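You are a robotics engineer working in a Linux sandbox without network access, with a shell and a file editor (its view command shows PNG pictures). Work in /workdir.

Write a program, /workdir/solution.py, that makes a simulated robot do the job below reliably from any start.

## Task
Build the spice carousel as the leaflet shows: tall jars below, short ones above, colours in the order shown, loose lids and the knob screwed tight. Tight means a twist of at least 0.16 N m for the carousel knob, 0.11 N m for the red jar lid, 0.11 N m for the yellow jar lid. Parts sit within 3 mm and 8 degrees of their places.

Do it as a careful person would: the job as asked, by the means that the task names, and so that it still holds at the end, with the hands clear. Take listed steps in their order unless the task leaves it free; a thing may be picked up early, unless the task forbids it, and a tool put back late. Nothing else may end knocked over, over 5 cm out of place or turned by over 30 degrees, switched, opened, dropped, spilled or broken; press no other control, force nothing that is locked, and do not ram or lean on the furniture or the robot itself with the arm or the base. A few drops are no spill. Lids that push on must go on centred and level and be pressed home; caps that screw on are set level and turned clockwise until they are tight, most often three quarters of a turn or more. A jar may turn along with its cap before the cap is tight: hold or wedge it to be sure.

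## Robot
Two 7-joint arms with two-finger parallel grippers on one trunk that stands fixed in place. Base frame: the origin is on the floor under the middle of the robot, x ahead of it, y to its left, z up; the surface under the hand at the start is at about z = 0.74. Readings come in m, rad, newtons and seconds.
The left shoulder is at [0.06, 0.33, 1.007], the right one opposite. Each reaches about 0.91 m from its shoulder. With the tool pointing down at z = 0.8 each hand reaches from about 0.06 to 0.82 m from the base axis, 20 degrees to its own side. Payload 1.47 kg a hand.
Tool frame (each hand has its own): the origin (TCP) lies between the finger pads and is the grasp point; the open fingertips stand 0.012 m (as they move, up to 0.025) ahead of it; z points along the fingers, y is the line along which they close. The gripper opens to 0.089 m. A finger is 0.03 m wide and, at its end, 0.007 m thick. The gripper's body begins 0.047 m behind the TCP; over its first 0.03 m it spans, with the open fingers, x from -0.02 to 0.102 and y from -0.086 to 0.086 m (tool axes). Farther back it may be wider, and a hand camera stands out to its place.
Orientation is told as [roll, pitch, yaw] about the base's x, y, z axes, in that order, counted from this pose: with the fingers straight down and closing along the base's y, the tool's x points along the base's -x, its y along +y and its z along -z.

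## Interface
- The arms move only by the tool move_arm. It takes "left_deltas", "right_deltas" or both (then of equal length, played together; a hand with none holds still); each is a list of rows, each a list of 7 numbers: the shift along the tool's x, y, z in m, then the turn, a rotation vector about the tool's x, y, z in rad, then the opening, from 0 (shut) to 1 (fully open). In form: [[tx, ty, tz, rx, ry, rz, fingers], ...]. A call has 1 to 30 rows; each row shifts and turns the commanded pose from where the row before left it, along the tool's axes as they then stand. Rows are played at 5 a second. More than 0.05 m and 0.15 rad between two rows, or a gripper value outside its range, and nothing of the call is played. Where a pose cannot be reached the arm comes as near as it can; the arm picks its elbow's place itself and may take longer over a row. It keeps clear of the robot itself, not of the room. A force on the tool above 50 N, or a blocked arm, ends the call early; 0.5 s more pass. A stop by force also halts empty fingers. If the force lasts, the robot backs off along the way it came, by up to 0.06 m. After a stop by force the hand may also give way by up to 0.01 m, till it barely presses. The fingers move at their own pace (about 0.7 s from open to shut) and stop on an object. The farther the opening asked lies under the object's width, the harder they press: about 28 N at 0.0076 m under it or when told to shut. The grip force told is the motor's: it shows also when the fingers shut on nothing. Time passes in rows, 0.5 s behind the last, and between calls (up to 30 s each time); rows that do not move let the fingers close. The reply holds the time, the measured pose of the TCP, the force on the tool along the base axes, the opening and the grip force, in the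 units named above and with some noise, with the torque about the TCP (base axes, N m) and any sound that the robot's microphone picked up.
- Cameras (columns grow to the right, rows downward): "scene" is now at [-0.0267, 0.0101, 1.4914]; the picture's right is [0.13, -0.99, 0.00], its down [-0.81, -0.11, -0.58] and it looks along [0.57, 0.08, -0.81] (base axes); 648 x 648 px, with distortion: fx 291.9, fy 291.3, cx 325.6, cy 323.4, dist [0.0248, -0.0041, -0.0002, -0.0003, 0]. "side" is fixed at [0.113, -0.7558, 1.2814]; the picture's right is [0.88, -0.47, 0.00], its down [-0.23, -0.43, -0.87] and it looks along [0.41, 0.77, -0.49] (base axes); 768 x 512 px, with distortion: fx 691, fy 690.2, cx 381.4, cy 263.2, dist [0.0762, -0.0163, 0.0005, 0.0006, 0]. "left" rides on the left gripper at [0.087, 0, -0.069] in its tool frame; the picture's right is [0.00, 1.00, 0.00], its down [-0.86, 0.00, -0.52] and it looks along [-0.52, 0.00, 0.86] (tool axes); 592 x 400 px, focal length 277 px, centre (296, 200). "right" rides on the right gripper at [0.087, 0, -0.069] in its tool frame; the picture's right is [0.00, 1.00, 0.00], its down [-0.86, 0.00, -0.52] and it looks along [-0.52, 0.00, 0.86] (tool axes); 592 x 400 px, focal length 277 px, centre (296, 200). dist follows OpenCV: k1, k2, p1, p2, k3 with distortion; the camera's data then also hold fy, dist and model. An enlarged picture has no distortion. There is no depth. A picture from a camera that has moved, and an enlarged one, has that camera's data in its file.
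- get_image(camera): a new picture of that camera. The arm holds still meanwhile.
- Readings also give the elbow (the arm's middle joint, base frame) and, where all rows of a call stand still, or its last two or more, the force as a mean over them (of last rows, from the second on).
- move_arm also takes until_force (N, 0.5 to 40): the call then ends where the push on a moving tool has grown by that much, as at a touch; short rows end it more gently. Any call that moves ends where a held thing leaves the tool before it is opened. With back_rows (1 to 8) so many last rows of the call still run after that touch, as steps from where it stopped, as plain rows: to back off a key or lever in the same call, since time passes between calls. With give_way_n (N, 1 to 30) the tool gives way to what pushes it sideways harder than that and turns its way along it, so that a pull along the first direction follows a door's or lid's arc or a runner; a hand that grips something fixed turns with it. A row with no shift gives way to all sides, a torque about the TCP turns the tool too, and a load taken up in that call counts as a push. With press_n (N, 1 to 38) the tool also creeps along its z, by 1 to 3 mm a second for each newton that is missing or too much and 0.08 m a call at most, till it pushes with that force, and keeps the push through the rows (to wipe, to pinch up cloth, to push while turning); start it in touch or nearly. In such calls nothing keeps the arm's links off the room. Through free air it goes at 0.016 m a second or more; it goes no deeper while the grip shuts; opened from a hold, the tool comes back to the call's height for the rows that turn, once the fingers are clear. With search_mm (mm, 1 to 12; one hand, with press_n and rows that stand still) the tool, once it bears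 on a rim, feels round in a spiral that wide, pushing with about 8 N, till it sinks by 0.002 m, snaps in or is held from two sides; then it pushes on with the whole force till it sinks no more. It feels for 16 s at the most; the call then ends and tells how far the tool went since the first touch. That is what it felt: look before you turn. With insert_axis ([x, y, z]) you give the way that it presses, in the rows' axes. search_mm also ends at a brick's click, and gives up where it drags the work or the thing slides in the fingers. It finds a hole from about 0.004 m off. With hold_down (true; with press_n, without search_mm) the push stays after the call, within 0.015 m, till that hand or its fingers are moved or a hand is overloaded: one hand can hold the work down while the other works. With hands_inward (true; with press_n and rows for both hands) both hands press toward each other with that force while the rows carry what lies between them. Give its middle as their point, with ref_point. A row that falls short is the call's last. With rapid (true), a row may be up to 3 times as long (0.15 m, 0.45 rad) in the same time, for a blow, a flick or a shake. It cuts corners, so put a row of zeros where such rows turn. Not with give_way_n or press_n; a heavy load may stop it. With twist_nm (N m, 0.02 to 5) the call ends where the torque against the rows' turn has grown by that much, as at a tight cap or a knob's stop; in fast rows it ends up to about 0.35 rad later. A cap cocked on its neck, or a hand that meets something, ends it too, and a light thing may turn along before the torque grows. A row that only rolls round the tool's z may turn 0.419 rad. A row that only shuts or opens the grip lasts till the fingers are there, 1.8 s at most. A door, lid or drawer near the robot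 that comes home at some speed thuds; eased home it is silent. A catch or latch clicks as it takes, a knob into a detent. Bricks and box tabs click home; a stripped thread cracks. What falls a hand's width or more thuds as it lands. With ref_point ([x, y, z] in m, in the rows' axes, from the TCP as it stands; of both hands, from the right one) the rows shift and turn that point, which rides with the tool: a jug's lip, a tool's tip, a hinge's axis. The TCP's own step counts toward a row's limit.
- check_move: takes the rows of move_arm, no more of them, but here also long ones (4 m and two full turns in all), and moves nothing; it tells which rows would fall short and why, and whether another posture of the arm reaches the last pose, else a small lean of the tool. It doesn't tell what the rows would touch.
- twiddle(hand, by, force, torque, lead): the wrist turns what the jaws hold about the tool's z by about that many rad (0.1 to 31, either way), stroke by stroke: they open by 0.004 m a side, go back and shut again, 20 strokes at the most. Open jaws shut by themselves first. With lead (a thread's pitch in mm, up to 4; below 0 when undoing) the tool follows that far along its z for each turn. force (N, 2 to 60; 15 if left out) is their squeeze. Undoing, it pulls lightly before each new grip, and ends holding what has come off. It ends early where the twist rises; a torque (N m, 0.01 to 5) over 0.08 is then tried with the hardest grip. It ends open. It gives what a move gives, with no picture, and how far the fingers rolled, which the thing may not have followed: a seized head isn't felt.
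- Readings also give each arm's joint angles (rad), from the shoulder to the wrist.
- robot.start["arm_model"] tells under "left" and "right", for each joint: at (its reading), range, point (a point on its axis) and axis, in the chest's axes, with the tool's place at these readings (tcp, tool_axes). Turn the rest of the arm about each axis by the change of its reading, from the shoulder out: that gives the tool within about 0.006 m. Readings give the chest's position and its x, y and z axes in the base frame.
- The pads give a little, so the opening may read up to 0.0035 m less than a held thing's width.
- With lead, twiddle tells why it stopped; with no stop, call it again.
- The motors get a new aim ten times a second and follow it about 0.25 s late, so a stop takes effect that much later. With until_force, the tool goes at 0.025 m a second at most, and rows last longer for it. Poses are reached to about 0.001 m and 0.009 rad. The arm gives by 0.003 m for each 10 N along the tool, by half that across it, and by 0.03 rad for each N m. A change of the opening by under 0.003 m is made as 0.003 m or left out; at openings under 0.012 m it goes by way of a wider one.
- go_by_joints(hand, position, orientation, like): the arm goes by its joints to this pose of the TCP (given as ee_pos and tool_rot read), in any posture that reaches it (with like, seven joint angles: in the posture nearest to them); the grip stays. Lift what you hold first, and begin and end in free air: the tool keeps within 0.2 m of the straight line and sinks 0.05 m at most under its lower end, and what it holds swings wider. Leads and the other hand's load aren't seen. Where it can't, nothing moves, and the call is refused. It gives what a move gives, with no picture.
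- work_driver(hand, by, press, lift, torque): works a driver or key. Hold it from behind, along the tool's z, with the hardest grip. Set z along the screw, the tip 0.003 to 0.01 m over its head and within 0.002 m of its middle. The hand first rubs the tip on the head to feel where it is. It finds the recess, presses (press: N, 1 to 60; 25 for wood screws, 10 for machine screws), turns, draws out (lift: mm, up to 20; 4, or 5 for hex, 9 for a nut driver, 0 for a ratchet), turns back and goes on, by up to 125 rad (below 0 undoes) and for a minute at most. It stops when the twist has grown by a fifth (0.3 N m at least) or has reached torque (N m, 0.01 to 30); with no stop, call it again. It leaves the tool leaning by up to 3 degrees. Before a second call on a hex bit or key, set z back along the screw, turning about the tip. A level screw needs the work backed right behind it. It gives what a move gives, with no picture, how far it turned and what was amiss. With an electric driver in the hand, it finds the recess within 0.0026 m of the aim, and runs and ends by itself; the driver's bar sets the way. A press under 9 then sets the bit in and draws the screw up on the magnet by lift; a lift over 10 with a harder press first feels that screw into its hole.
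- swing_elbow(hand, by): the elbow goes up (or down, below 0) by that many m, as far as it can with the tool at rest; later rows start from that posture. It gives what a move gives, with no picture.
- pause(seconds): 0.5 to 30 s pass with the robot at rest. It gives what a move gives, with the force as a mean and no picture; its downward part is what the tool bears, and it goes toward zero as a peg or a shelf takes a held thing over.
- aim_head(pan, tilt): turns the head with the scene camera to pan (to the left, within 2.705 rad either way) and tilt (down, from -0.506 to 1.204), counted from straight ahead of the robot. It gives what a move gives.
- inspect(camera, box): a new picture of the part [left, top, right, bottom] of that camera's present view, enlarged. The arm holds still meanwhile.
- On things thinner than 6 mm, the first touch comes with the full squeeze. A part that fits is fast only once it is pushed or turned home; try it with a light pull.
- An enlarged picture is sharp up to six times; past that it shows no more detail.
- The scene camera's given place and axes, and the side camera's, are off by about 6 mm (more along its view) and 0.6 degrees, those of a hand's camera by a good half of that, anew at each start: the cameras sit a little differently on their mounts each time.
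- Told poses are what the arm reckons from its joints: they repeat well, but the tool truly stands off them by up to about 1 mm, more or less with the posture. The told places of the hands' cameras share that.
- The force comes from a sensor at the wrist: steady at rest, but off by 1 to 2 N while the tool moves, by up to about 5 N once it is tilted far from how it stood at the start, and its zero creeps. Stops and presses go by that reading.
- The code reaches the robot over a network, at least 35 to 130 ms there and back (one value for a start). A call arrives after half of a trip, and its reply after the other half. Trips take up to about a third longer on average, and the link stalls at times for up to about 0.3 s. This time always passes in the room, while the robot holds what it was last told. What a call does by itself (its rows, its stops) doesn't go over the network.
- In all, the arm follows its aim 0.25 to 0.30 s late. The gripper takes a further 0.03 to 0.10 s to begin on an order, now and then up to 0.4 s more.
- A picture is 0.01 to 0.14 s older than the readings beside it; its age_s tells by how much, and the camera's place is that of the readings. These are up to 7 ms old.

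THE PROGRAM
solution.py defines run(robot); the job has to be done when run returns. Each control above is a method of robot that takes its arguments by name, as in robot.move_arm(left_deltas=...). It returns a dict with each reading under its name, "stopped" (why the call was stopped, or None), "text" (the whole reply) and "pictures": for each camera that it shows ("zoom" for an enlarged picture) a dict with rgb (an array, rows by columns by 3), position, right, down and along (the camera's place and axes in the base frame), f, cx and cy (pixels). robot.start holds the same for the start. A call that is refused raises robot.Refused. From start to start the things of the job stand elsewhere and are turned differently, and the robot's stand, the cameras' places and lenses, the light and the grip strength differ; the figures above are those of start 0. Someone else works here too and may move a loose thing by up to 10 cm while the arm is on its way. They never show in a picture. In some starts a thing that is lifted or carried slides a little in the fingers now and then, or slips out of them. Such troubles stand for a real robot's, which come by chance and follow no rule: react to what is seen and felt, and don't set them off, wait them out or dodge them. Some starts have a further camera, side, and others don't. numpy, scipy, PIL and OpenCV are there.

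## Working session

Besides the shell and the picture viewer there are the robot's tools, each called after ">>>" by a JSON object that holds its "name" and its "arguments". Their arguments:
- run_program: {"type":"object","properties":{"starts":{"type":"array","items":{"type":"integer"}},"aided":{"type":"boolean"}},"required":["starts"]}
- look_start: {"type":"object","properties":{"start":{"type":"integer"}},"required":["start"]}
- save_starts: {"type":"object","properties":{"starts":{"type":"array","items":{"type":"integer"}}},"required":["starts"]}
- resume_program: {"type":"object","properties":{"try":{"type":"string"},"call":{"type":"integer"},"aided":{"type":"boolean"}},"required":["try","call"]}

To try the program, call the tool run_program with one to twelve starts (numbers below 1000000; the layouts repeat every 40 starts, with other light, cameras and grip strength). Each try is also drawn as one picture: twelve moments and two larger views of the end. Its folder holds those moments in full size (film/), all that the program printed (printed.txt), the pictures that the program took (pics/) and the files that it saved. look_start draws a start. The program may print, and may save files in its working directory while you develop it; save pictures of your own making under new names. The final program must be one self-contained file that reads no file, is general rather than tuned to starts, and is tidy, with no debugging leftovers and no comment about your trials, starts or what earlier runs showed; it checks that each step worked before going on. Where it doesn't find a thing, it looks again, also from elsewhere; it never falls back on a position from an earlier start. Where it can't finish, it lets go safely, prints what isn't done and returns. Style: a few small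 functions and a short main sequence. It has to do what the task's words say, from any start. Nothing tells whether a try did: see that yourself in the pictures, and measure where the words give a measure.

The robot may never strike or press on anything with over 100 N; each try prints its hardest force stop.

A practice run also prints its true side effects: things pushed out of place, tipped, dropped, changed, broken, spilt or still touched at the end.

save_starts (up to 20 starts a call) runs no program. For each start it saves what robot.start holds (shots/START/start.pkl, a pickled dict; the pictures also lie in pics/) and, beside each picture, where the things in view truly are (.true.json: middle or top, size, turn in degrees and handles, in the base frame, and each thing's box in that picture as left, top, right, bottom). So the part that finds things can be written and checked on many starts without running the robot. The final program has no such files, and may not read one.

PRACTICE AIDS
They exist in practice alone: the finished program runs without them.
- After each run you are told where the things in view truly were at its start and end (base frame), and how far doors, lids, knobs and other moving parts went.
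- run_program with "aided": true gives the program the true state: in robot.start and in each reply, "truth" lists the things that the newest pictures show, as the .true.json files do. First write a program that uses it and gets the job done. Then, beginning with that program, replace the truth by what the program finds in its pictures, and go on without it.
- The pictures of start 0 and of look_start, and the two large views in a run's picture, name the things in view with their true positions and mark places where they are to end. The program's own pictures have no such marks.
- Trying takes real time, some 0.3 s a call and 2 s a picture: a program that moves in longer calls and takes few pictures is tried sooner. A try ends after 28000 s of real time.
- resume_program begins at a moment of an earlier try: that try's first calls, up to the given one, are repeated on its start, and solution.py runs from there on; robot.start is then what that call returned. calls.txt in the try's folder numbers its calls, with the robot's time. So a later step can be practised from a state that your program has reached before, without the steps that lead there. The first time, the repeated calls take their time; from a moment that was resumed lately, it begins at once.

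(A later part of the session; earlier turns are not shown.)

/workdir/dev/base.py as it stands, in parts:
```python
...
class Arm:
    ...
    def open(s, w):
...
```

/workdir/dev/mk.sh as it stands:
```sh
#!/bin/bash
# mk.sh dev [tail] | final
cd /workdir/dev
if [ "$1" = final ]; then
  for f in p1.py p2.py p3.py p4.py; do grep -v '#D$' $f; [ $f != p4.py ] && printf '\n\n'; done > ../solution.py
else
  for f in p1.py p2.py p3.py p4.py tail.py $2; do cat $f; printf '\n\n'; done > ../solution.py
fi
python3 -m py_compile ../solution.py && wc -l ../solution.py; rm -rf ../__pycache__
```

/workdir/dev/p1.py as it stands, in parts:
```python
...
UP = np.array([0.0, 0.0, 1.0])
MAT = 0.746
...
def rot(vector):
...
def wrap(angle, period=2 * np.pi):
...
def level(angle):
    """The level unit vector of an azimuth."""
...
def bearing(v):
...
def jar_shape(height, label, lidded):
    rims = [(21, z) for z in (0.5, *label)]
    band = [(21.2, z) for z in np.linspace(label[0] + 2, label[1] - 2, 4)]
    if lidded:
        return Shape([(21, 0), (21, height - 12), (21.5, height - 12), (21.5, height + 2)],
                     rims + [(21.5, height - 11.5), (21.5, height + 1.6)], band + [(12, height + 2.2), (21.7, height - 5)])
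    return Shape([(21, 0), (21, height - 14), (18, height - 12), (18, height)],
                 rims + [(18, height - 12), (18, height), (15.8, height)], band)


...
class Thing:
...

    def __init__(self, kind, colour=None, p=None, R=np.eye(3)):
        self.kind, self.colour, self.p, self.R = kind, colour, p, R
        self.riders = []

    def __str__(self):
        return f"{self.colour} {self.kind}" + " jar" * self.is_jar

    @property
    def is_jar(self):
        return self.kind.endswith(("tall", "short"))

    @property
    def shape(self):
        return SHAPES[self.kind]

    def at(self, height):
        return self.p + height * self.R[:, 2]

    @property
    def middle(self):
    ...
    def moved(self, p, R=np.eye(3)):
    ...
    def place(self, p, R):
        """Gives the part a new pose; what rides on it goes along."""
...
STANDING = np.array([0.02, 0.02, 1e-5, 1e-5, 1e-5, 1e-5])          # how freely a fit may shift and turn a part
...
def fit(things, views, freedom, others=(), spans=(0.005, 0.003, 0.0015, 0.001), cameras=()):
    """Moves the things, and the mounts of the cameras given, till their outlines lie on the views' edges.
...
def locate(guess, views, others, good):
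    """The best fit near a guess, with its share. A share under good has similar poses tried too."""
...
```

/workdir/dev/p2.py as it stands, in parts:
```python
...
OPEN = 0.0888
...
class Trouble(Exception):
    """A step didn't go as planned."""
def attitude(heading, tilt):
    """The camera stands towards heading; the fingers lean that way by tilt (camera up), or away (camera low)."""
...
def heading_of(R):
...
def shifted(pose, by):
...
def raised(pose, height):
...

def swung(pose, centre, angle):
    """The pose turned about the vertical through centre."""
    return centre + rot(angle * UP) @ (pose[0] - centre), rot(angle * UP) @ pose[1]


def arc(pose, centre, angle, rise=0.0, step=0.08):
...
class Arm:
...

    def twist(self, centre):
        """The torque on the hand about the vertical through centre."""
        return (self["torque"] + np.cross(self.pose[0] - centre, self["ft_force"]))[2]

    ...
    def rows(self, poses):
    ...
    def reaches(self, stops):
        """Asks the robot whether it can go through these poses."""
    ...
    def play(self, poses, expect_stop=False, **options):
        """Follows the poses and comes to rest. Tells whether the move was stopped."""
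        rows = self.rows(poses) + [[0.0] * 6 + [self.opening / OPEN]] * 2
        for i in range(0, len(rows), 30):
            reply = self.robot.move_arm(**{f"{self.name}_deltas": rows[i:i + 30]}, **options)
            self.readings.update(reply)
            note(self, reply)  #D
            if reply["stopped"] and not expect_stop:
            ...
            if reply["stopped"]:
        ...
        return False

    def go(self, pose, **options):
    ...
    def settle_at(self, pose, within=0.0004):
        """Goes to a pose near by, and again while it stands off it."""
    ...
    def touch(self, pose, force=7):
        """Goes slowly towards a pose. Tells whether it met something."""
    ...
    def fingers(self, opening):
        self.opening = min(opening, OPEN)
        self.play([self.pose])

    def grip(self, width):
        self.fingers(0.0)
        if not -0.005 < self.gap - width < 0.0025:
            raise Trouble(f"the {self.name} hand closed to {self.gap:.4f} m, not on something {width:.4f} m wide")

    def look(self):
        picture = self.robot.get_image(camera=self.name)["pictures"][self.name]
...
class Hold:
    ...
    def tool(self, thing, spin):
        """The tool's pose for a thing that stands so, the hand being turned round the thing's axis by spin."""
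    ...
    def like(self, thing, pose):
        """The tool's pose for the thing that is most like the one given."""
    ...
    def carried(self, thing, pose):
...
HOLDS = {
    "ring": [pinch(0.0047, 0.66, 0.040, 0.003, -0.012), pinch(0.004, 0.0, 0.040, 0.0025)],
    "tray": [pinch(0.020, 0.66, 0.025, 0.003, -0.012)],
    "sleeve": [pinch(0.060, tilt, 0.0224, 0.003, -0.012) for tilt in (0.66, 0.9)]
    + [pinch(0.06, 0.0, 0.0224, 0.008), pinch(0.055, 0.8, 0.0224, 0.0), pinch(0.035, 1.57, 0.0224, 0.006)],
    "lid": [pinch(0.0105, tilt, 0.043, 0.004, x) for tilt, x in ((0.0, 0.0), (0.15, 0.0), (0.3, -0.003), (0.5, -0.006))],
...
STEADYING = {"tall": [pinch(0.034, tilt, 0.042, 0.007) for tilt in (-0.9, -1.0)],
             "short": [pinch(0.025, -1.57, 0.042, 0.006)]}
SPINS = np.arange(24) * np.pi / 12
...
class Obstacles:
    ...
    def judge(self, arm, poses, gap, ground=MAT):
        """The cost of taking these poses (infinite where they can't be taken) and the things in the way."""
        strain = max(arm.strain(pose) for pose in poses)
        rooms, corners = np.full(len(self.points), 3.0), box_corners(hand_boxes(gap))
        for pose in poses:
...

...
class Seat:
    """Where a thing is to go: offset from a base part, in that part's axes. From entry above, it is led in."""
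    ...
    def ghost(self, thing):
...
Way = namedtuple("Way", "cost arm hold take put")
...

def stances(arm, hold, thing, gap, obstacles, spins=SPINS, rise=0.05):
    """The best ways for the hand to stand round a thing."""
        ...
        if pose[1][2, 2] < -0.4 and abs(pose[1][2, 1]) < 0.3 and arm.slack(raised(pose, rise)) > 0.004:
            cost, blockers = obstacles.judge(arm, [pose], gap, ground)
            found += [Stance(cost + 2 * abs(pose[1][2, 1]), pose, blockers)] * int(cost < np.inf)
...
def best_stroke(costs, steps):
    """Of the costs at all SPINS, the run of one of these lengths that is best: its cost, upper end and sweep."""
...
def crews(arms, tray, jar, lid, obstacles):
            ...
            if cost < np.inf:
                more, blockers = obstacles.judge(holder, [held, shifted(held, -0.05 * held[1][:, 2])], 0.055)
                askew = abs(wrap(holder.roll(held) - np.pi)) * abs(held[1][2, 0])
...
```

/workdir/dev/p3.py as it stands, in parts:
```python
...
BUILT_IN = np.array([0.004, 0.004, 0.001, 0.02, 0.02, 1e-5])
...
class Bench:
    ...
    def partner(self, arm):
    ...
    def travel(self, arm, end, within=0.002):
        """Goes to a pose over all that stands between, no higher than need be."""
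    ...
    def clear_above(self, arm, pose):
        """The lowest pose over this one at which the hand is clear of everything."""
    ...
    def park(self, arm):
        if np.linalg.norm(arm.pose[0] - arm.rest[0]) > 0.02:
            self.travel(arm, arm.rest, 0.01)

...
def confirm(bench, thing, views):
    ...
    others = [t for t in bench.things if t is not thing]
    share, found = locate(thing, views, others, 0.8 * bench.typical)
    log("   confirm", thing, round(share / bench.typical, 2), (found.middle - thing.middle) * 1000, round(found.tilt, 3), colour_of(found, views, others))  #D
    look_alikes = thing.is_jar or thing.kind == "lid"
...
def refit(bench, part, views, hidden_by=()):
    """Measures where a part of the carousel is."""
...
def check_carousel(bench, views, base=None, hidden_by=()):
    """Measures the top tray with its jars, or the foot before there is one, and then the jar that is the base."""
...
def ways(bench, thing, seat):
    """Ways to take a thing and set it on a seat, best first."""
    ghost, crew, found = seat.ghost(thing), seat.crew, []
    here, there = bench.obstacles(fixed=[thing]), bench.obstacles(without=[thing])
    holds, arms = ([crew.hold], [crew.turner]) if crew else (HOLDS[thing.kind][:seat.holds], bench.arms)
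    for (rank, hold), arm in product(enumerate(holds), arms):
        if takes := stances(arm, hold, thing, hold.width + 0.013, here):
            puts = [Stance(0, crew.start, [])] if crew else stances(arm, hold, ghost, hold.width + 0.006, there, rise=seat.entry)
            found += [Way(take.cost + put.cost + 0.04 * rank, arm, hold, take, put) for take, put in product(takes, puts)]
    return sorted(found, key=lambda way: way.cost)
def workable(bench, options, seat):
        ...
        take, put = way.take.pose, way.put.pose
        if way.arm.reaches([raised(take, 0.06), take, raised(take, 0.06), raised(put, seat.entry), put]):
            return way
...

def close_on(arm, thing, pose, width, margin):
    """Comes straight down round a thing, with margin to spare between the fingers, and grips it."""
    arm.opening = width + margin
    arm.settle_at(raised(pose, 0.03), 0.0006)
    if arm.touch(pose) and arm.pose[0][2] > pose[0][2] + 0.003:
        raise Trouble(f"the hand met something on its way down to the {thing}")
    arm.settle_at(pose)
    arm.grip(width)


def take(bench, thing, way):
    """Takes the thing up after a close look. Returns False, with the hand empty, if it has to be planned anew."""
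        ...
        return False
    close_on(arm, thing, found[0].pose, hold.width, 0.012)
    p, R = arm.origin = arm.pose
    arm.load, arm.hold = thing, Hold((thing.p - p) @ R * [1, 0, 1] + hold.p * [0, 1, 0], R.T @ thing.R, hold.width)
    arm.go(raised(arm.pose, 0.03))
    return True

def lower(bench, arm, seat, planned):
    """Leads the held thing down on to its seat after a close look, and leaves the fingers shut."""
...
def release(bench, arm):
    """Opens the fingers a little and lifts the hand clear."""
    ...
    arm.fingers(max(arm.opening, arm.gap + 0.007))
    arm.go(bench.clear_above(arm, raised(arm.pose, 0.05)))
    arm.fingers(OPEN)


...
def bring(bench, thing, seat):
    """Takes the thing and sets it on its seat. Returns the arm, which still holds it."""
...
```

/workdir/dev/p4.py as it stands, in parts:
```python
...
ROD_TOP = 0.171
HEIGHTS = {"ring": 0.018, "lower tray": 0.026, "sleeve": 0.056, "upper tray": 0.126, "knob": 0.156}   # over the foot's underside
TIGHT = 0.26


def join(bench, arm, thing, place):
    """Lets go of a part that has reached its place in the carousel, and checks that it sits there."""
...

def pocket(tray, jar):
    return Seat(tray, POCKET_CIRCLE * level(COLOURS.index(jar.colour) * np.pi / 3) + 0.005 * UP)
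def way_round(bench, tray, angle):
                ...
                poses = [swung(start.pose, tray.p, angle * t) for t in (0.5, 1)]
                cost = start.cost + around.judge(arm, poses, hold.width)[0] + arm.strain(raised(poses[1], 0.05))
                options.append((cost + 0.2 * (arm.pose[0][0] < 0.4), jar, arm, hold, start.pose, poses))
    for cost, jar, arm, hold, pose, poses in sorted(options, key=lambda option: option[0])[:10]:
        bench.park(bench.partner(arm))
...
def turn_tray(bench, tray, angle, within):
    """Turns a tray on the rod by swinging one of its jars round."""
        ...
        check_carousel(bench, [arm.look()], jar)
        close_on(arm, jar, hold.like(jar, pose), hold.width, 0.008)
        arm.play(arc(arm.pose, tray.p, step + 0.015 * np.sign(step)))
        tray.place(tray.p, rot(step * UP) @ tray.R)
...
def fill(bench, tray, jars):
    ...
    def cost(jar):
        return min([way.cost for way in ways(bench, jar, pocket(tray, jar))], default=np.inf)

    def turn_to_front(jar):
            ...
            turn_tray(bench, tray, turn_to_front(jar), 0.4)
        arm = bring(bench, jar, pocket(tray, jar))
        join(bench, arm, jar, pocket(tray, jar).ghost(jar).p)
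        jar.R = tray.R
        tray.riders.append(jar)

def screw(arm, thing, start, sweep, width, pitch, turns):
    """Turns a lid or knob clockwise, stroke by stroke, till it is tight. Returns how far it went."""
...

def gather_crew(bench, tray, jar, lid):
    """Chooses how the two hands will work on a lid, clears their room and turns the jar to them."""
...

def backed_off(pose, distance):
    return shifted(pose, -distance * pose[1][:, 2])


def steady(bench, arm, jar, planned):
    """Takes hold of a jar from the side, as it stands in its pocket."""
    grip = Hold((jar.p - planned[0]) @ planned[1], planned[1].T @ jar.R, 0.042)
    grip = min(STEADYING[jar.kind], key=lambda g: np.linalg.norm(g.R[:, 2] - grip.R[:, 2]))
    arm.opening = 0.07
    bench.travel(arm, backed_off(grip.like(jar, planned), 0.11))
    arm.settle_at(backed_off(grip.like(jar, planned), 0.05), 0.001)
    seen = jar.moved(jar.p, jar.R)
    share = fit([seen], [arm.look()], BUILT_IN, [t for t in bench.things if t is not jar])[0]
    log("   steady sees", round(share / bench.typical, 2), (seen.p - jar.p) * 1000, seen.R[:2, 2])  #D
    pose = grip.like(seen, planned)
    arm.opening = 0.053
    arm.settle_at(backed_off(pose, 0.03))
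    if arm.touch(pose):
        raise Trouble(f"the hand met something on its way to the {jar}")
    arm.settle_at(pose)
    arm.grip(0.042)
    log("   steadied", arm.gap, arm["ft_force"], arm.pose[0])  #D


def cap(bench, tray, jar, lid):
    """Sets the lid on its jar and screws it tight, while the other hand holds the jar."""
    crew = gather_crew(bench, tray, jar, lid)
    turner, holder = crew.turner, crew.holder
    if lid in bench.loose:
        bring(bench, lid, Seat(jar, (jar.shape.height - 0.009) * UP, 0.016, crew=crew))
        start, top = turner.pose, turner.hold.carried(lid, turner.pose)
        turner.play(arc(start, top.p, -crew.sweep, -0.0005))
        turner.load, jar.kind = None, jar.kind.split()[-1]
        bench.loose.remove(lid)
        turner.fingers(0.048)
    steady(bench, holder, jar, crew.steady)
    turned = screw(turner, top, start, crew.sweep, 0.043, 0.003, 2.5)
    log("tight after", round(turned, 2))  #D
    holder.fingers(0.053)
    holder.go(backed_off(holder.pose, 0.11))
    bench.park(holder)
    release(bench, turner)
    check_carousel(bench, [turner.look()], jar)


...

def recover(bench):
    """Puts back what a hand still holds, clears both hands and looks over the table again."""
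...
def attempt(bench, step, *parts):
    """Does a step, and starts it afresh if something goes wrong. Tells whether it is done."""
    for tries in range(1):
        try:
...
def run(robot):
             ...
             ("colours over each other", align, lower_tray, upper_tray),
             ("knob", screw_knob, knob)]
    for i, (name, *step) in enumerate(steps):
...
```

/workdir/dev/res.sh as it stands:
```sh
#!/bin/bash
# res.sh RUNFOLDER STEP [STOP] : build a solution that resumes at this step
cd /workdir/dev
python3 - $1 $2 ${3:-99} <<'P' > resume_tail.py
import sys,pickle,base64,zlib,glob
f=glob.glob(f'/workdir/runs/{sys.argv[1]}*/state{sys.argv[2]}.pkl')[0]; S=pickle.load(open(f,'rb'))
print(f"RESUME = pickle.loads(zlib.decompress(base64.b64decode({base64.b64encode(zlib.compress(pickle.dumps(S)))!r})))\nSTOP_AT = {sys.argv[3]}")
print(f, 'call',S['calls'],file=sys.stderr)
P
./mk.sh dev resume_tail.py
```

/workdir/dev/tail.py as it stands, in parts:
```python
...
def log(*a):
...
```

View /workdir/dev/a.png

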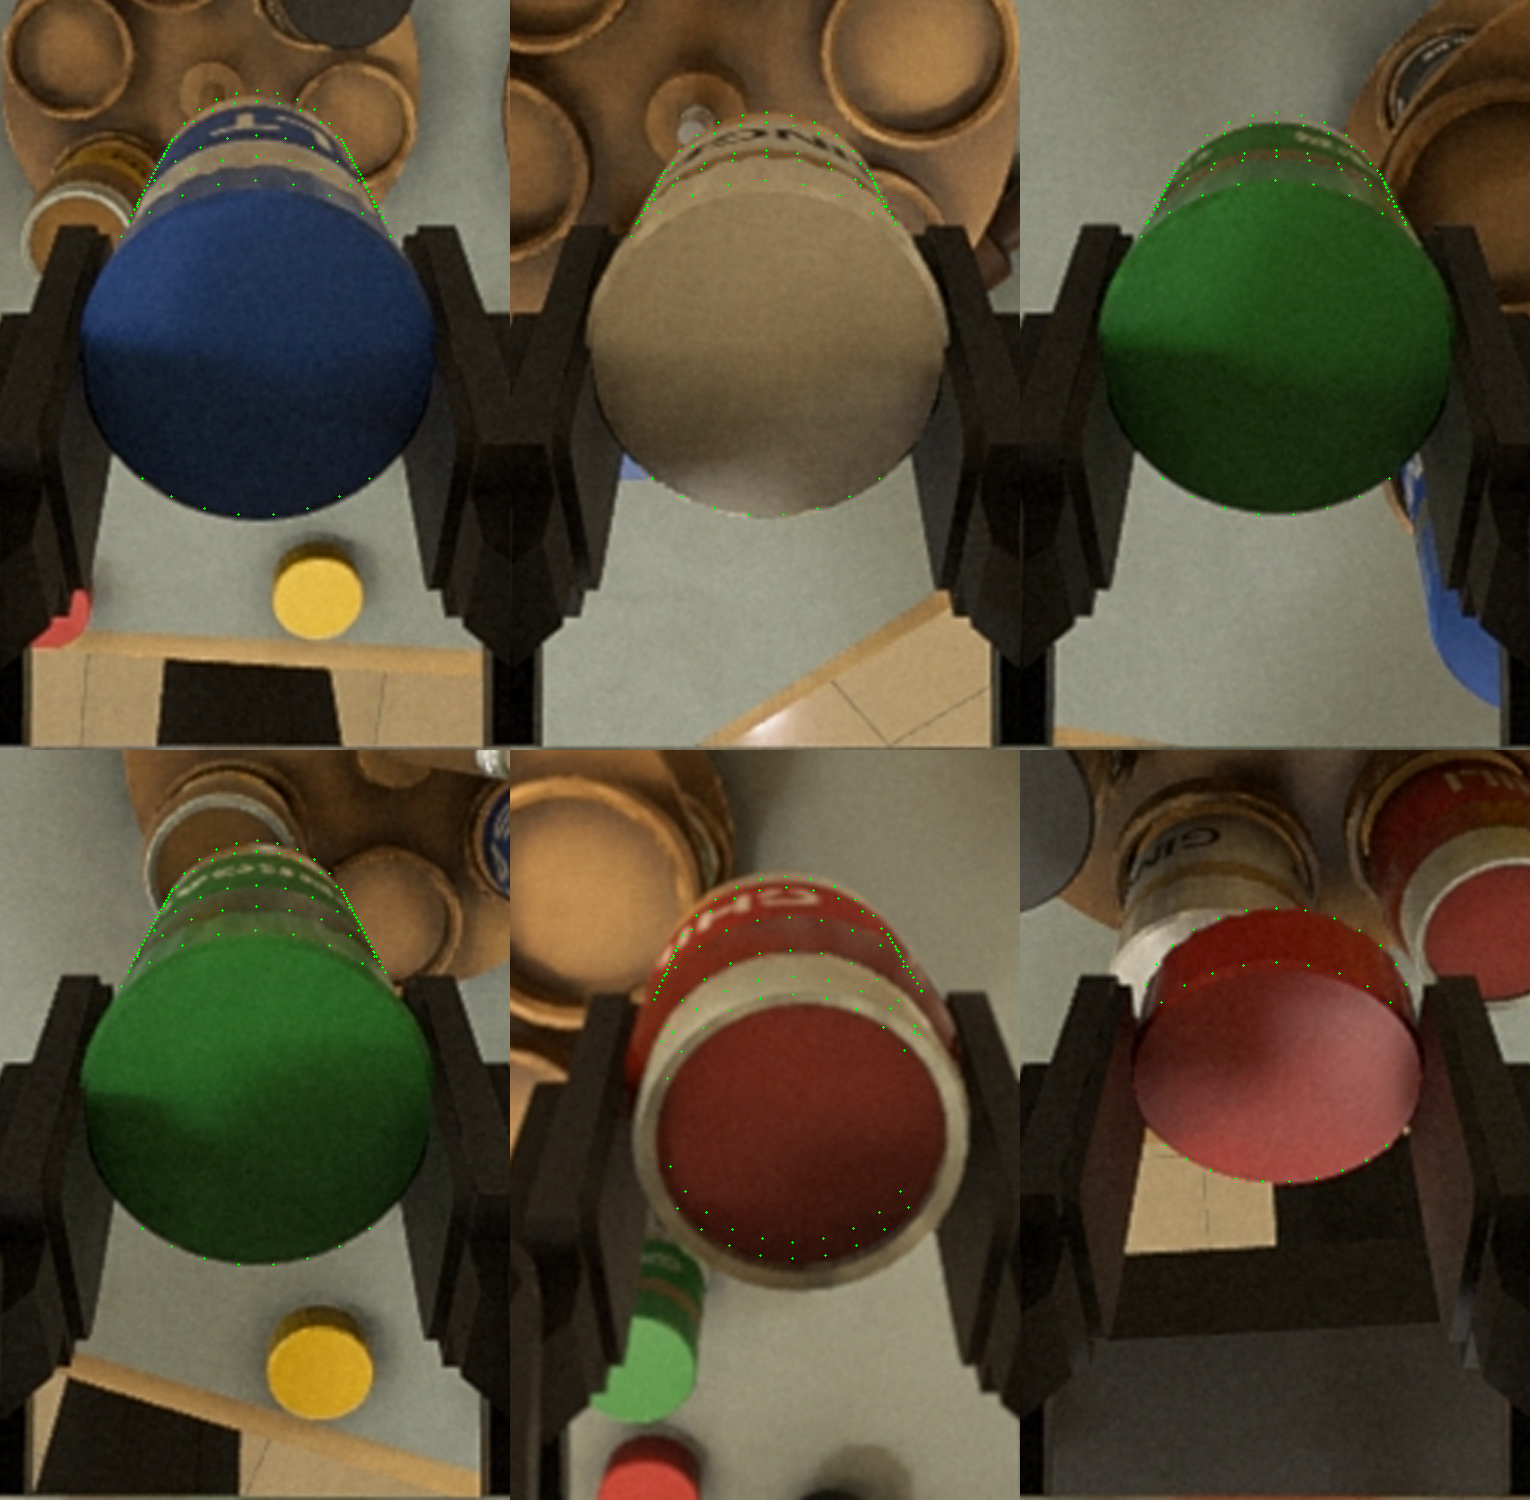

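```bash
cd /workdir/dev; python3 - <<'E'
def sub(f,*pairs):
    s=open(f).read()
    for a,b in pairs:
        assert s.count(a)==1,(f,s.count(a),a)
        s=s.replace(a,b)
    open(f,'w').write(s)
open('ed.py','w').write('''def sub(f,*pairs):
    s=open(f).read()
    for a,b in pairs:
        assert s.count(a)==1,(f,s.count(a),a)
        s=s.replace(a,b)
    open(f,'w').write(s)
def between(f,a,b,new):
    s=open(f).read(); i=s.index(a); j=s.index(b,i) if b else len(s)
    open(f,'w').write(s[:i]+new+s[j:])
''')
from ed import *
sub('p1.py',("rims + [(18, height - 12), (18, height), (15.8, height)], band)","rims + [(21, height - 14), (18, height - 12), (18, height), (15.8, height)], band)"))
sub('p2.py',('''        """The cost of taking these poses (infinite where they can't be taken) and the things in the way."""
        strain = max(arm.strain(pose) for pose in poses)
''','''        """The cost of coming to the first pose by way of the others (infinite if it can't be) and what is in the way."""
        strain = arm.strain(poses[0])
'''),
('''def stances(arm, hold, thing, gap, obstacles, spins=SPINS, rise=0.05):''','''def stances(arm, hold, thing, gap, obstacles, spins=SPINS, rise=0.09):'''),
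('''obstacles.judge(arm, [pose], gap, ground)''','''obstacles.judge(arm, [raised(pose, h) for h in (0, 0.025, 0.05, 0.075, 0.1)], gap, ground)'''),
('''obstacles.judge(holder, [held, shifted(held, -0.05 * held[1][:, 2])], 0.055)''','''obstacles.judge(holder, [backed_off(held, d) for d in (0, 0.02, 0.04, 0.07, 0.11)], 0.06)'''),
('''def swung(pose''','''def backed_off(pose, distance):
    return shifted(pose, -distance * pose[1][:, 2])


def swung(pose'''),
('''        rows = self.rows(poses) + [[0.0] * 6 + [self.opening / OPEN]] * 2
''','''        rows = self.rows(poses) + [[0.0] * 6 + [self.opening / OPEN]]
'''),
('''        self.fingers(0.0)
        if not -0.005''','''        self.fingers(0.0)
        self.check_grip(width)

    def check_grip(self, width):
        if not -0.005'''),
('''        self.opening = min(opening, OPEN)
        self.play([self.pose])''','''        self.opening = min(opening, OPEN)
        self.play([])'''),
)
sub('p3.py',('''    share, found = locate(thing, views, others, 0.8 * bench.typical)
''','''    found = thing.moved(np.r_[thing.p[:2], MAT], rot(bearing(thing.R[:, 0]) * UP))
    share = fit([found], views, STANDING, others)[0] if thing.tilt < 0.03 and thing.p[2] < MAT + 0.004 else 0
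    if share < 0.75 * bench.typical:
        share, found = locate(thing, views, others, 0.8 * bench.typical)
'''),
('''stances(arm, hold, ghost, hold.width + 0.006, there, rise=seat.entry)
            found += [Way(take.cost + put.cost + 0.04 * rank, arm, hold, take, put) for take, put in product(takes, puts)]''',
'''stances(arm, hold, ghost, hold.width + 0.006, there, rise=rise)
            extra = 0.04 * rank + 0.3 * np.linalg.norm(thing.p - arm.shoulder) + 0.05 * arm.is_parked
            found += [Way(take.cost + put.cost + extra, arm, hold, take, put) for take, put in product(takes, puts)]'''),
('''    ghost, crew, found = seat.ghost(thing), seat.crew, []
''','''    ghost, crew, found = seat.ghost(thing), seat.crew, []
    rise = seat.entry + (0.07 if thing.is_jar else 0.01)
'''),
('''        if np.linalg.norm(arm.pose[0] - arm.rest[0]) > 0.02:
''','''        if not arm.is_parked:
'''),
('''[raised(take, 0.06), take, raised(take, 0.06), raised(put, seat.entry), put]''','''[raised(take, 0.08), take, raised(take, 0.08), raised(put, seat.entry + 0.01), put]'''),
('''def close_on(arm, thing, pose, width, margin):
    """Comes straight down round a thing, with margin to spare between the fingers, and grips it."""
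    arm.opening = width + margin
    arm.settle_at(raised(pose, 0.03), 0.0006)
    if arm.touch(pose) and arm.pose[0][2] > pose[0][2] + 0.003:
        raise Trouble(f"the hand met something on its way down to the {thing}")
    arm.settle_at(pose)
    arm.grip(width)
''','''def straddle(arm, thing, pose, opening):
    """Comes straight down round a thing."""
    arm.opening = opening
    arm.settle_at((np.r_[pose[0][:2], arm.pose[0][2]], pose[1]), 0.001)
    if arm.touch(pose) and arm.pose[0][2] > pose[0][2] + 0.003:
        raise Trouble(f"the hand met something on its way down to the {thing}")
    arm.settle_at(pose)
'''),
('''    close_on(arm, thing, found[0].pose, hold.width, 0.012)
''','''    straddle(arm, thing, found[0].pose, hold.width + 0.012)
    arm.grip(hold.width)
'''),
('''    arm.go(raised(arm.pose, 0.03))
    return True''','''    arm.go(bench.clear_above(arm, raised(arm.pose, 0.03)))
    return True'''),
('''    arm.go(bench.clear_above(arm, raised(arm.pose, 0.05)))
    arm.fingers(OPEN)
''','''    arm.go(bench.clear_above(arm, raised(arm.pose, 0.05)))
    arm.fingers(OPEN)
'''),
)
sub('p2.py',('''    def twist(self''','''    @property
    def is_parked(self):
        return np.linalg.norm(self.pose[0] - self.rest[0]) < 0.02

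    def twist(self'''))
between('p4.py','def join(','def pocket(','''def sits_at(thing, place):
    return np.linalg.norm(thing.p - place) < 0.0035 and thing.tilt < 0.1


def install(bench, thing, seat, fall=0.0):
    """Brings a part to its seat in the carousel, lets go, and checks that it sits there."""
    if not sits_at(thing, seat.ghost(thing).p - fall * UP):
        arm = bring(bench, thing, seat)
        release(bench, arm)
        thing.place(seat.ghost(thing).p - fall * UP, thing.R)
        refit(bench, thing, [arm.look()])
    if not sits_at(thing, seat.ghost(thing).p - fall * UP):
        raise Trouble(f"the {thing} doesn't sit in its place")
    bench.loose.remove(thing)
    bench.built.append(thing)


def thread_on(bench, part, height):
    """Puts a part on the rod. The ring slides down the last bit, since the rod leaves the hand no room there."""
    fall = 0.019 * (part.kind == "ring")
    seat = Seat(bench.foot, (height + fall) * UP, ROD_TOP + 0.005 - height - fall, holds=1 if part.kind == "ring" else 2)
    install(bench, part, seat, fall)


''')
sub('p4.py',('''        arm = bring(bench, jar, pocket(tray, jar))
        join(bench, arm, jar, pocket(tray, jar).ghost(jar).p)
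''','''        install(bench, jar, pocket(tray, jar))
'''),
('''        return min([way.cost for way in ways(bench, jar, pocket(tray, jar))], default=np.inf)
''','''        seated = sits_at(jar, pocket(tray, jar).ghost(jar).p)
        return 0 if seated else min([way.cost for way in ways(bench, jar, pocket(tray, jar))], default=np.inf)
'''),
('''        close_on(arm, jar, hold.like(jar, pose), hold.width, 0.008)
''','''        straddle(arm, jar, hold.like(jar, pose), hold.width + 0.008)
        arm.grip(hold.width)
'''),
('''                cost = start.cost + around.judge(arm, poses, hold.width)[0] + arm.strain(raised(poses[1], 0.05))
                options.append((cost + 0.2 * (arm.pose[0][0] < 0.4), jar, arm, hold, start.pose, poses))
''','''                cost = start.cost + around.judge(arm, poses, hold.width)[0] + arm.strain(raised(poses[1], 0.05))
                options.append((cost + 0.2 * arm.is_parked, jar, arm, hold, start.pose, poses))
'''),
('''def backed_off(pose, distance):
    return shifted(pose, -distance * pose[1][:, 2])


''',''),
('for tries in range(1):','for tries in range(TRIES):'),
('TIGHT = 0.26\n','TIGHT = 0.26\nTRIES = 3\n'),
)
between('p4.py','def screw(','def gather_crew(','''def screw(arm, thing, start, sweep, width):
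    """Turns a lid or knob clockwise, stroke by stroke, till it is tight. Returns how far it went."""
    pitch, depth = THREADS[thing.kind]
    turned, snug, centre = 0.0, False, thing.at(thing.shape.height)
    while turned / (2 * np.pi) * pitch < depth + 0.004:
        arm.opening, pose = width + 0.005, raised(start, -min(turned / (2 * np.pi) * pitch, depth))
        arm.play([arm.pose] + arc(arm.pose, centre, wrap(heading_of(pose[1]) - heading_of(arm.pose[1])), step=0.14))
        arm.settle_at(pose, 0.0007)
        arm.opening, idle = 0.0, arm.twist(centre)
        if not snug:
            stroke = arc(arm.pose, centre, -sweep, -sweep / (2 * np.pi) * pitch, step=0.11)
            snug = arm.play([arm.pose] + stroke, expect_stop=True, twist_nm=0.12)
        else:
            for _ in range(int(sweep / 0.03)):
                arm.play([arm.pose, swung(arm.pose, centre, -0.03)])
                log("     step", round(arm.twist(centre) - idle, 3), round(heading_of(arm.pose[1]), 3))  #D
                if not 0.05 < arm.twist(centre) - idle < TIGHT:
                    break
            snug = arm.twist(centre) - idle > 0.05
        arm.check_grip(width)
        turned += wrap(heading_of(pose[1]) - heading_of(arm.pose[1]))
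        log("   stroke", round(turned, 2), snug, round(arm.twist(centre) - idle, 3), arm["ft_force"], arm.gap, round(arm.pose[0][2], 4))  #D
        if arm.twist(centre) - idle >= TIGHT:
            arm.fingers(width + 0.005)
            return turned
    raise Trouble(f"the {thing} doesn't come tight")


''')
between('p4.py','def steady(','def recover(','''def steady(bench, arm, jar, planned):
    """Takes hold of a jar from the side, as it stands in its pocket."""
    grip = min(STEADYING[jar.kind], key=lambda g: np.linalg.norm(g.R[:, 2] - planned[1][2]))
    arm.opening = 0.06
    bench.travel(arm, backed_off(grip.like(jar, planned), 0.11))
    arm.settle_at(backed_off(grip.like(jar, planned), 0.05), 0.001)
    seen, across = jar.moved(jar.p, jar.R), arm.pose[1][:, 1]
    share = fit([seen], [arm.look()], BUILT_IN, [t for t in bench.things if t is not jar])[0]
    log("   steady sees", round(share / bench.typical, 2), (seen.p - jar.p) * 1000, seen.R[:2, 2])  #D
    if share < 0.45 * bench.typical:
        raise Trouble(f"the {jar} isn't where it should be")
    pose = shifted(grip.like(jar, planned), (seen.middle - jar.middle) @ across * across)
    arm.opening = 0.053
    arm.settle_at(backed_off(pose, 0.03), 0.0007)
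    if arm.touch(pose):
        raise Trouble(f"the hand met something on its way to the {jar}")
    arm.settle_at(pose)
    arm.fingers(0.0)
    for _ in range(4):
        if arm.gap > 0.045:                                   # it has closed on the pocket's rim
            arm.fingers(0.054)
            arm.settle_at(pose := raised(pose, 0.001))
            arm.fingers(0.0)
    log("   steadied", arm.gap, arm["ft_force"], arm.pose[0])  #D
    arm.check_grip(0.042)


def cap(bench, tray, jar, lid):
    """Sets the lid on its jar and screws it tight, while the other hand holds the jar."""
    crew = gather_crew(bench, tray, jar, lid)
    turner, holder = crew.turner, crew.holder
    if lid in bench.loose:
        bring(bench, lid, Seat(jar, (jar.shape.height - 0.009) * UP, 0.016, crew=crew))
        start, top = turner.pose, turner.hold.carried(lid, turner.pose)
        turner.play(arc(start, top.p, -crew.sweep, -0.0005))
        turner.load, jar.kind = None, jar.kind.split()[-1]
        bench.loose.remove(lid)
        turner.fingers(0.048)
    else:
        bench.travel(turner, bench.clear_above(turner, raised(crew.start, 0.04)))
        check_carousel(bench, [turner.look()], jar)
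        top = lid.moved(jar.at(jar.shape.height - 0.012), jar.R)
        straddle(turner, lid, start := crew.hold.like(top, crew.start), 0.048)
    steady(bench, holder, jar, crew.steady)
    turned = screw(turner, top, start, crew.sweep, 0.043)
    log("tight after", round(turned, 2))  #D
    holder.fingers(0.053)
    holder.go(backed_off(holder.pose, 0.11))
    bench.park(holder)
    release(bench, turner)
    check_carousel(bench, [turner.look()], jar)


def side_view(bench):
    """A picture of the whole carousel from the front."""
    arm = min(bench.arms, key=lambda arm: arm.is_parked)
    bench.park(bench.partner(arm))
    heading = bearing(bench.foot.p - arm.shoulder)
    bench.travel(arm, bench.clear_above(arm, (bench.foot.at(0.2) - 0.16 * level(heading), attitude(heading, 1.3))), 0.01)
    return arm.look()


def align(bench, lower, upper):
    """Turns the upper tray till each colour stands over its own."""
    for _ in range(5):
        view = side_view(bench)
        for tray in (lower, upper):
            refit(bench, tray, [view])
        offset = wrap(bearing(lower.R[:, 0]) - bearing(upper.R[:, 0]))
        log("offset", round(offset, 3))  #D
        if abs(offset) < 0.025:
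            return
        turn_tray(bench, upper, offset, 0.02)
    raise Trouble("the trays don't stay in line")


def screw_knob(bench, knob):
    """Sets the knob on the rod and screws it tight."""
    if knob in bench.loose:
        arm = bring(bench, knob, Seat(bench.foot, (HEIGHTS["knob"] + 0.0075) * UP, 0.016, holds=3))
        arm.play(arc(arm.pose, bench.foot.p, -0.3))
        release(bench, arm)
        bench.loose.remove(knob)
        bench.built.append(knob)
    obstacles, options = bench.obstacles(without=[knob]), []
    for arm, hold in product(bench.arms, HOLDS["knob"][:3]):
        poses = [hold.tool(knob, spin) for spin in SPINS]
        costs = [obstacles.judge(arm, [raised(pose, h) for h in (0, -0.008)], 0.04)[0] + arm.strain(raised(pose, 0.04)) for pose in poses]
        cost, k, sweep = best_stroke(np.array(costs) / 8, (3, 6, 9, 11))
        options.append((cost + 0.02 * arm.is_parked, arm, hold, poses[k], sweep))
    for cost, arm, hold, start, sweep in sorted(options, key=lambda option: option[0]):
        bench.park(bench.partner(arm))
        if cost < np.inf and arm.reaches([raised(start, 0.05), *(swung(start, knob.p, -sweep * t) for t in (0, 0.5, 1))]):
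            break
    else:
        raise Trouble("no way to turn the knob")
    log("knob", arm.name, HOLDS["knob"].index(hold), sweep)  #D
    bench.travel(arm, bench.clear_above(arm, raised(start, 0.04)))
    check_carousel(bench, [arm.look()])
    knob.place(knob.p, np.eye(3))
    straddle(arm, knob, start := hold.like(knob, start), hold.width + 0.01)
    turned = screw(arm, knob, start, sweep, hold.width)
    log("tight after", round(turned, 2))  #D
    release(bench, arm)


''')
sub('p4.py',('TIGHT = 0.26\n','THREADS = {"lid": (0.003, 0.003), "knob": (0.00125, 0.0075)}       # pitch, and depth from set on to seated\nTIGHT = 0.26\n'),
('''             ("knob", screw_knob, knob)]''','''             ("knob", screw_knob, knob),
             ("last check of the colours", align, lower_tray, upper_tray)]'''))
E
./res.sh 032 9
```

```text
1497 ../solution.py/workdir/runs/032_start0/state9.pkl call 704
```

>>> {"name": "resume_program", "arguments": {"try": "032_start0", "call": 704}}

```text
start 0: the program ran to its end; ended at 1536 s after 211 calls; force stops 0; side effects: none; picture: runs/033_start0/film.png
truly, at the start (base frame, m): carousel foot middle [0.624, 0.089, 0.831], turned -89.0 degrees; glide ring middle [0.493, 0.097, 0.75], turned -4.0 degrees; spacer sleeve middle [0.489, -0.17, 0.781], turned -43.0 degrees; carousel tray middle [0.725, 0.326, 0.761], turned 62.0 degrees; paprika jar middle [0.449, 0.333, 0.787], turned 84.0 degrees; cumin jar middle [0.566, 0.226, 0.787], turned -80.0 degrees; oregano jar middle [0.576, 0.486, 0.788], turned -152.0 degrees; salt jar middle [0.429, 0.483, 0.788], turned -24.0 degrees; pepper jar middle [0.374, 0.3, 0.788], turned -123.0 degrees; garlic jar middle [0.362, 0.399, 0.788], turned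 -132.0 degrees; carousel tray middle [0.637, -0.126, 0.761], turned -89.0 degrees; chili jar middle [0.579, -0.289, 0.772], turned -140.0 degrees; turmeric jar middle [0.387, -0.243, 0.773], turned -52.0 degrees; coriander jar middle [0.495, -0.033, 0.773], turned -116.0 degrees; thyme jar middle [0.488, -0.268, 0.773], turned -148.0 degrees; cloves jar middle [0.417, -0.154, 0.773], turned 133.0 degrees
truly, at the end (base frame, m): carousel foot middle [0.623, 0.088, 0.831], turned -89.0 degrees; spacer sleeve middle [0.624, 0.089, 0.837], turned -34.0 degrees; carousel tray middle [0.624, 0.088, 0.787], turned 147.0 degrees; paprika jar middle [0.567, 0.091, 0.818], turned 68.0 degrees; cumin jar middle [0.592, 0.038, 0.818], turned 10.0 degrees; oregano jar middle [0.65, 0.037, 0.819], turned -50.0 degrees; salt jar middle [0.681, 0.084, 0.819], turned 55.0 degrees; pepper jar middle [0.657, 0.136, 0.819], turned -22.0 degrees; garlic jar middle [0.596, 0.14, 0.819], turned -135.0 degrees; carousel tray middle [0.623, 0.088, 0.887], turned 146.0 degrees; chili jar middle [0.564, 0.092, 0.903], turned 108.0 degrees; turmeric jar middle [0.59, 0.041, 0.904], turned 169.0 degrees; coriander jar middle [0.649, 0.037, 0.904], turned 159.0 degrees; thyme jar middle [0.68, 0.086, 0.904], turned 112.0 degrees; cloves jar middle [0.656, 0.136, 0.904], turned -13.0 degrees; ginger jar middle [0.596, 0.141, 0.904], turned -162.0 degrees
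14/26]    lowered True [ 0.7 -0.5  2.1] [-0.1  0.4  1.2]
[819/26] knob right 0 2.356194490192345
[821/27]    refit wood tray 0.74 [-0.0312 -0.2431 -0.2425] [0.6236 0.0889 0.8727] [ 0.0057 -0.0097] 3.135
[828/27]    stroke 2.36 False -0.027 [3.2 3.5 0.1] 0.0319 0.9706
[831/27]    stroke 4.73 False 0.02 [-0.1 -3.   0.2] 0.0328 0.9707
[834/27]    stroke 7.08 False -0.047 [3.4 0.5 0.1] 0.0319 0.97
[837/27]    stroke 9.44 False -0.002 [-0.4 -3.5  0.4] 0.0328 0.9701
[840/27]    stroke 11.8 False 0.03 [-3.3 -3.9  0.2] 0.0319 0.9695
[844/27]    stroke 14.17 False 0.018 [1.1 1.5 3.1] 0.0328 0.9688
[847/27]    stroke 16.52 False 0.007 [-2.7 -3.1  0.2] 0.0319 0.9683
[850/27]    stroke 18.89 False 0.02 [ 2.6 -1.6  0.7] 0.0328 0.9671
[853/27]    stroke 21.25 False -0.065 [ 0.8 -2.4  0.3] 0.0319 0.9678
[856/27]    stroke 23.6 False -0.025 [1.1 0.8 3.3] 0.0328 0.9669
[859/27]    stroke 25.96 False -0.046 [ 0.9 -1.1  2.7] 0.0319 0.9666
[864/27]    stroke 28.31 False 0.003 [ 0.7 -1.4  2.7] 0.0328 0.9656
[869/27]    stroke 30.68 False -0.055 [ 0.8 -1.1  2.6] 0.0319 0.9652
[872/27]    stroke 33.04 False -0.036 [3.9 1.3 0.1] 0.0328 0.9652
[875/27]    stroke 35.39 False -0.023 [-2.6 -3.3  0.2] 0.0319 0.965
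[880/27]    stroke 37.27 True -0.109 [3.7 2.4 0. ] 0.0328 0.9633
[885/27]      step 0.127 -4.511
[886/27]      step 0.127 -4.543
[887/27]      step 0.154 -4.576
[888/27]      step 0.195 -4.599
[889/27]      step 0.119 -4.628
[890/27]      step 0.257 -4.66
[891/27]      step 0.227 -4.686
[892/27]      step 0.276 1.565
[892/27]    stroke 37.5 True 0.276 [0.7 0.5 0.2] 0.0316 0.9634
[893/27] tight after 37.5
== 11 last check of the colours call 896 clock 1505.5 real 786
[898/28]    refit wood tray 0.75 [ 0.4 -1.7 -0.1] [0.6242 0.087  0.7723] [-0.0045 -0.0058] 3.103
[898/28]    refit wood tray 0.78 [-0.0333 -0.8004 -0.6159] [0.6235 0.0881 0.872 ] [-0.0085 -0.0019] -3.132
[898/28] offset -0.049
[899/28] turn -0.049 by yellow short jar right 2
[901/29]    refit wood tray 0.92 [-0.1291  0.319   0.395 ] [0.6234 0.0884 0.8724] [ 0.0003 -0.0217] 3.138
[901/29]    refit yellow short jar 1.0 [ 0.6852 -0.5144  0.3322] [0.5941 0.0382 0.8765] [-0.0084 -0.0168] 3.137
[912/30]    refit wood tray 0.91 [-0.2594 -0.0737  0.293 ] [0.6232 0.0884 0.8727] [-0.0028 -0.0013] 3.084
[914/31]    refit wood tray 0.82 [-0.1 -1.9  0.4] [0.6231 0.0866 0.7727] [ 0.0053 -0.0065] 3.097
[914/31]    refit wood tray 0.79 [ 0.932   0.2602 -1.4325] [0.6241 0.0886 0.8713] [-0.0195  0.0024] 3.087
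[914/31] offset 0.01
```

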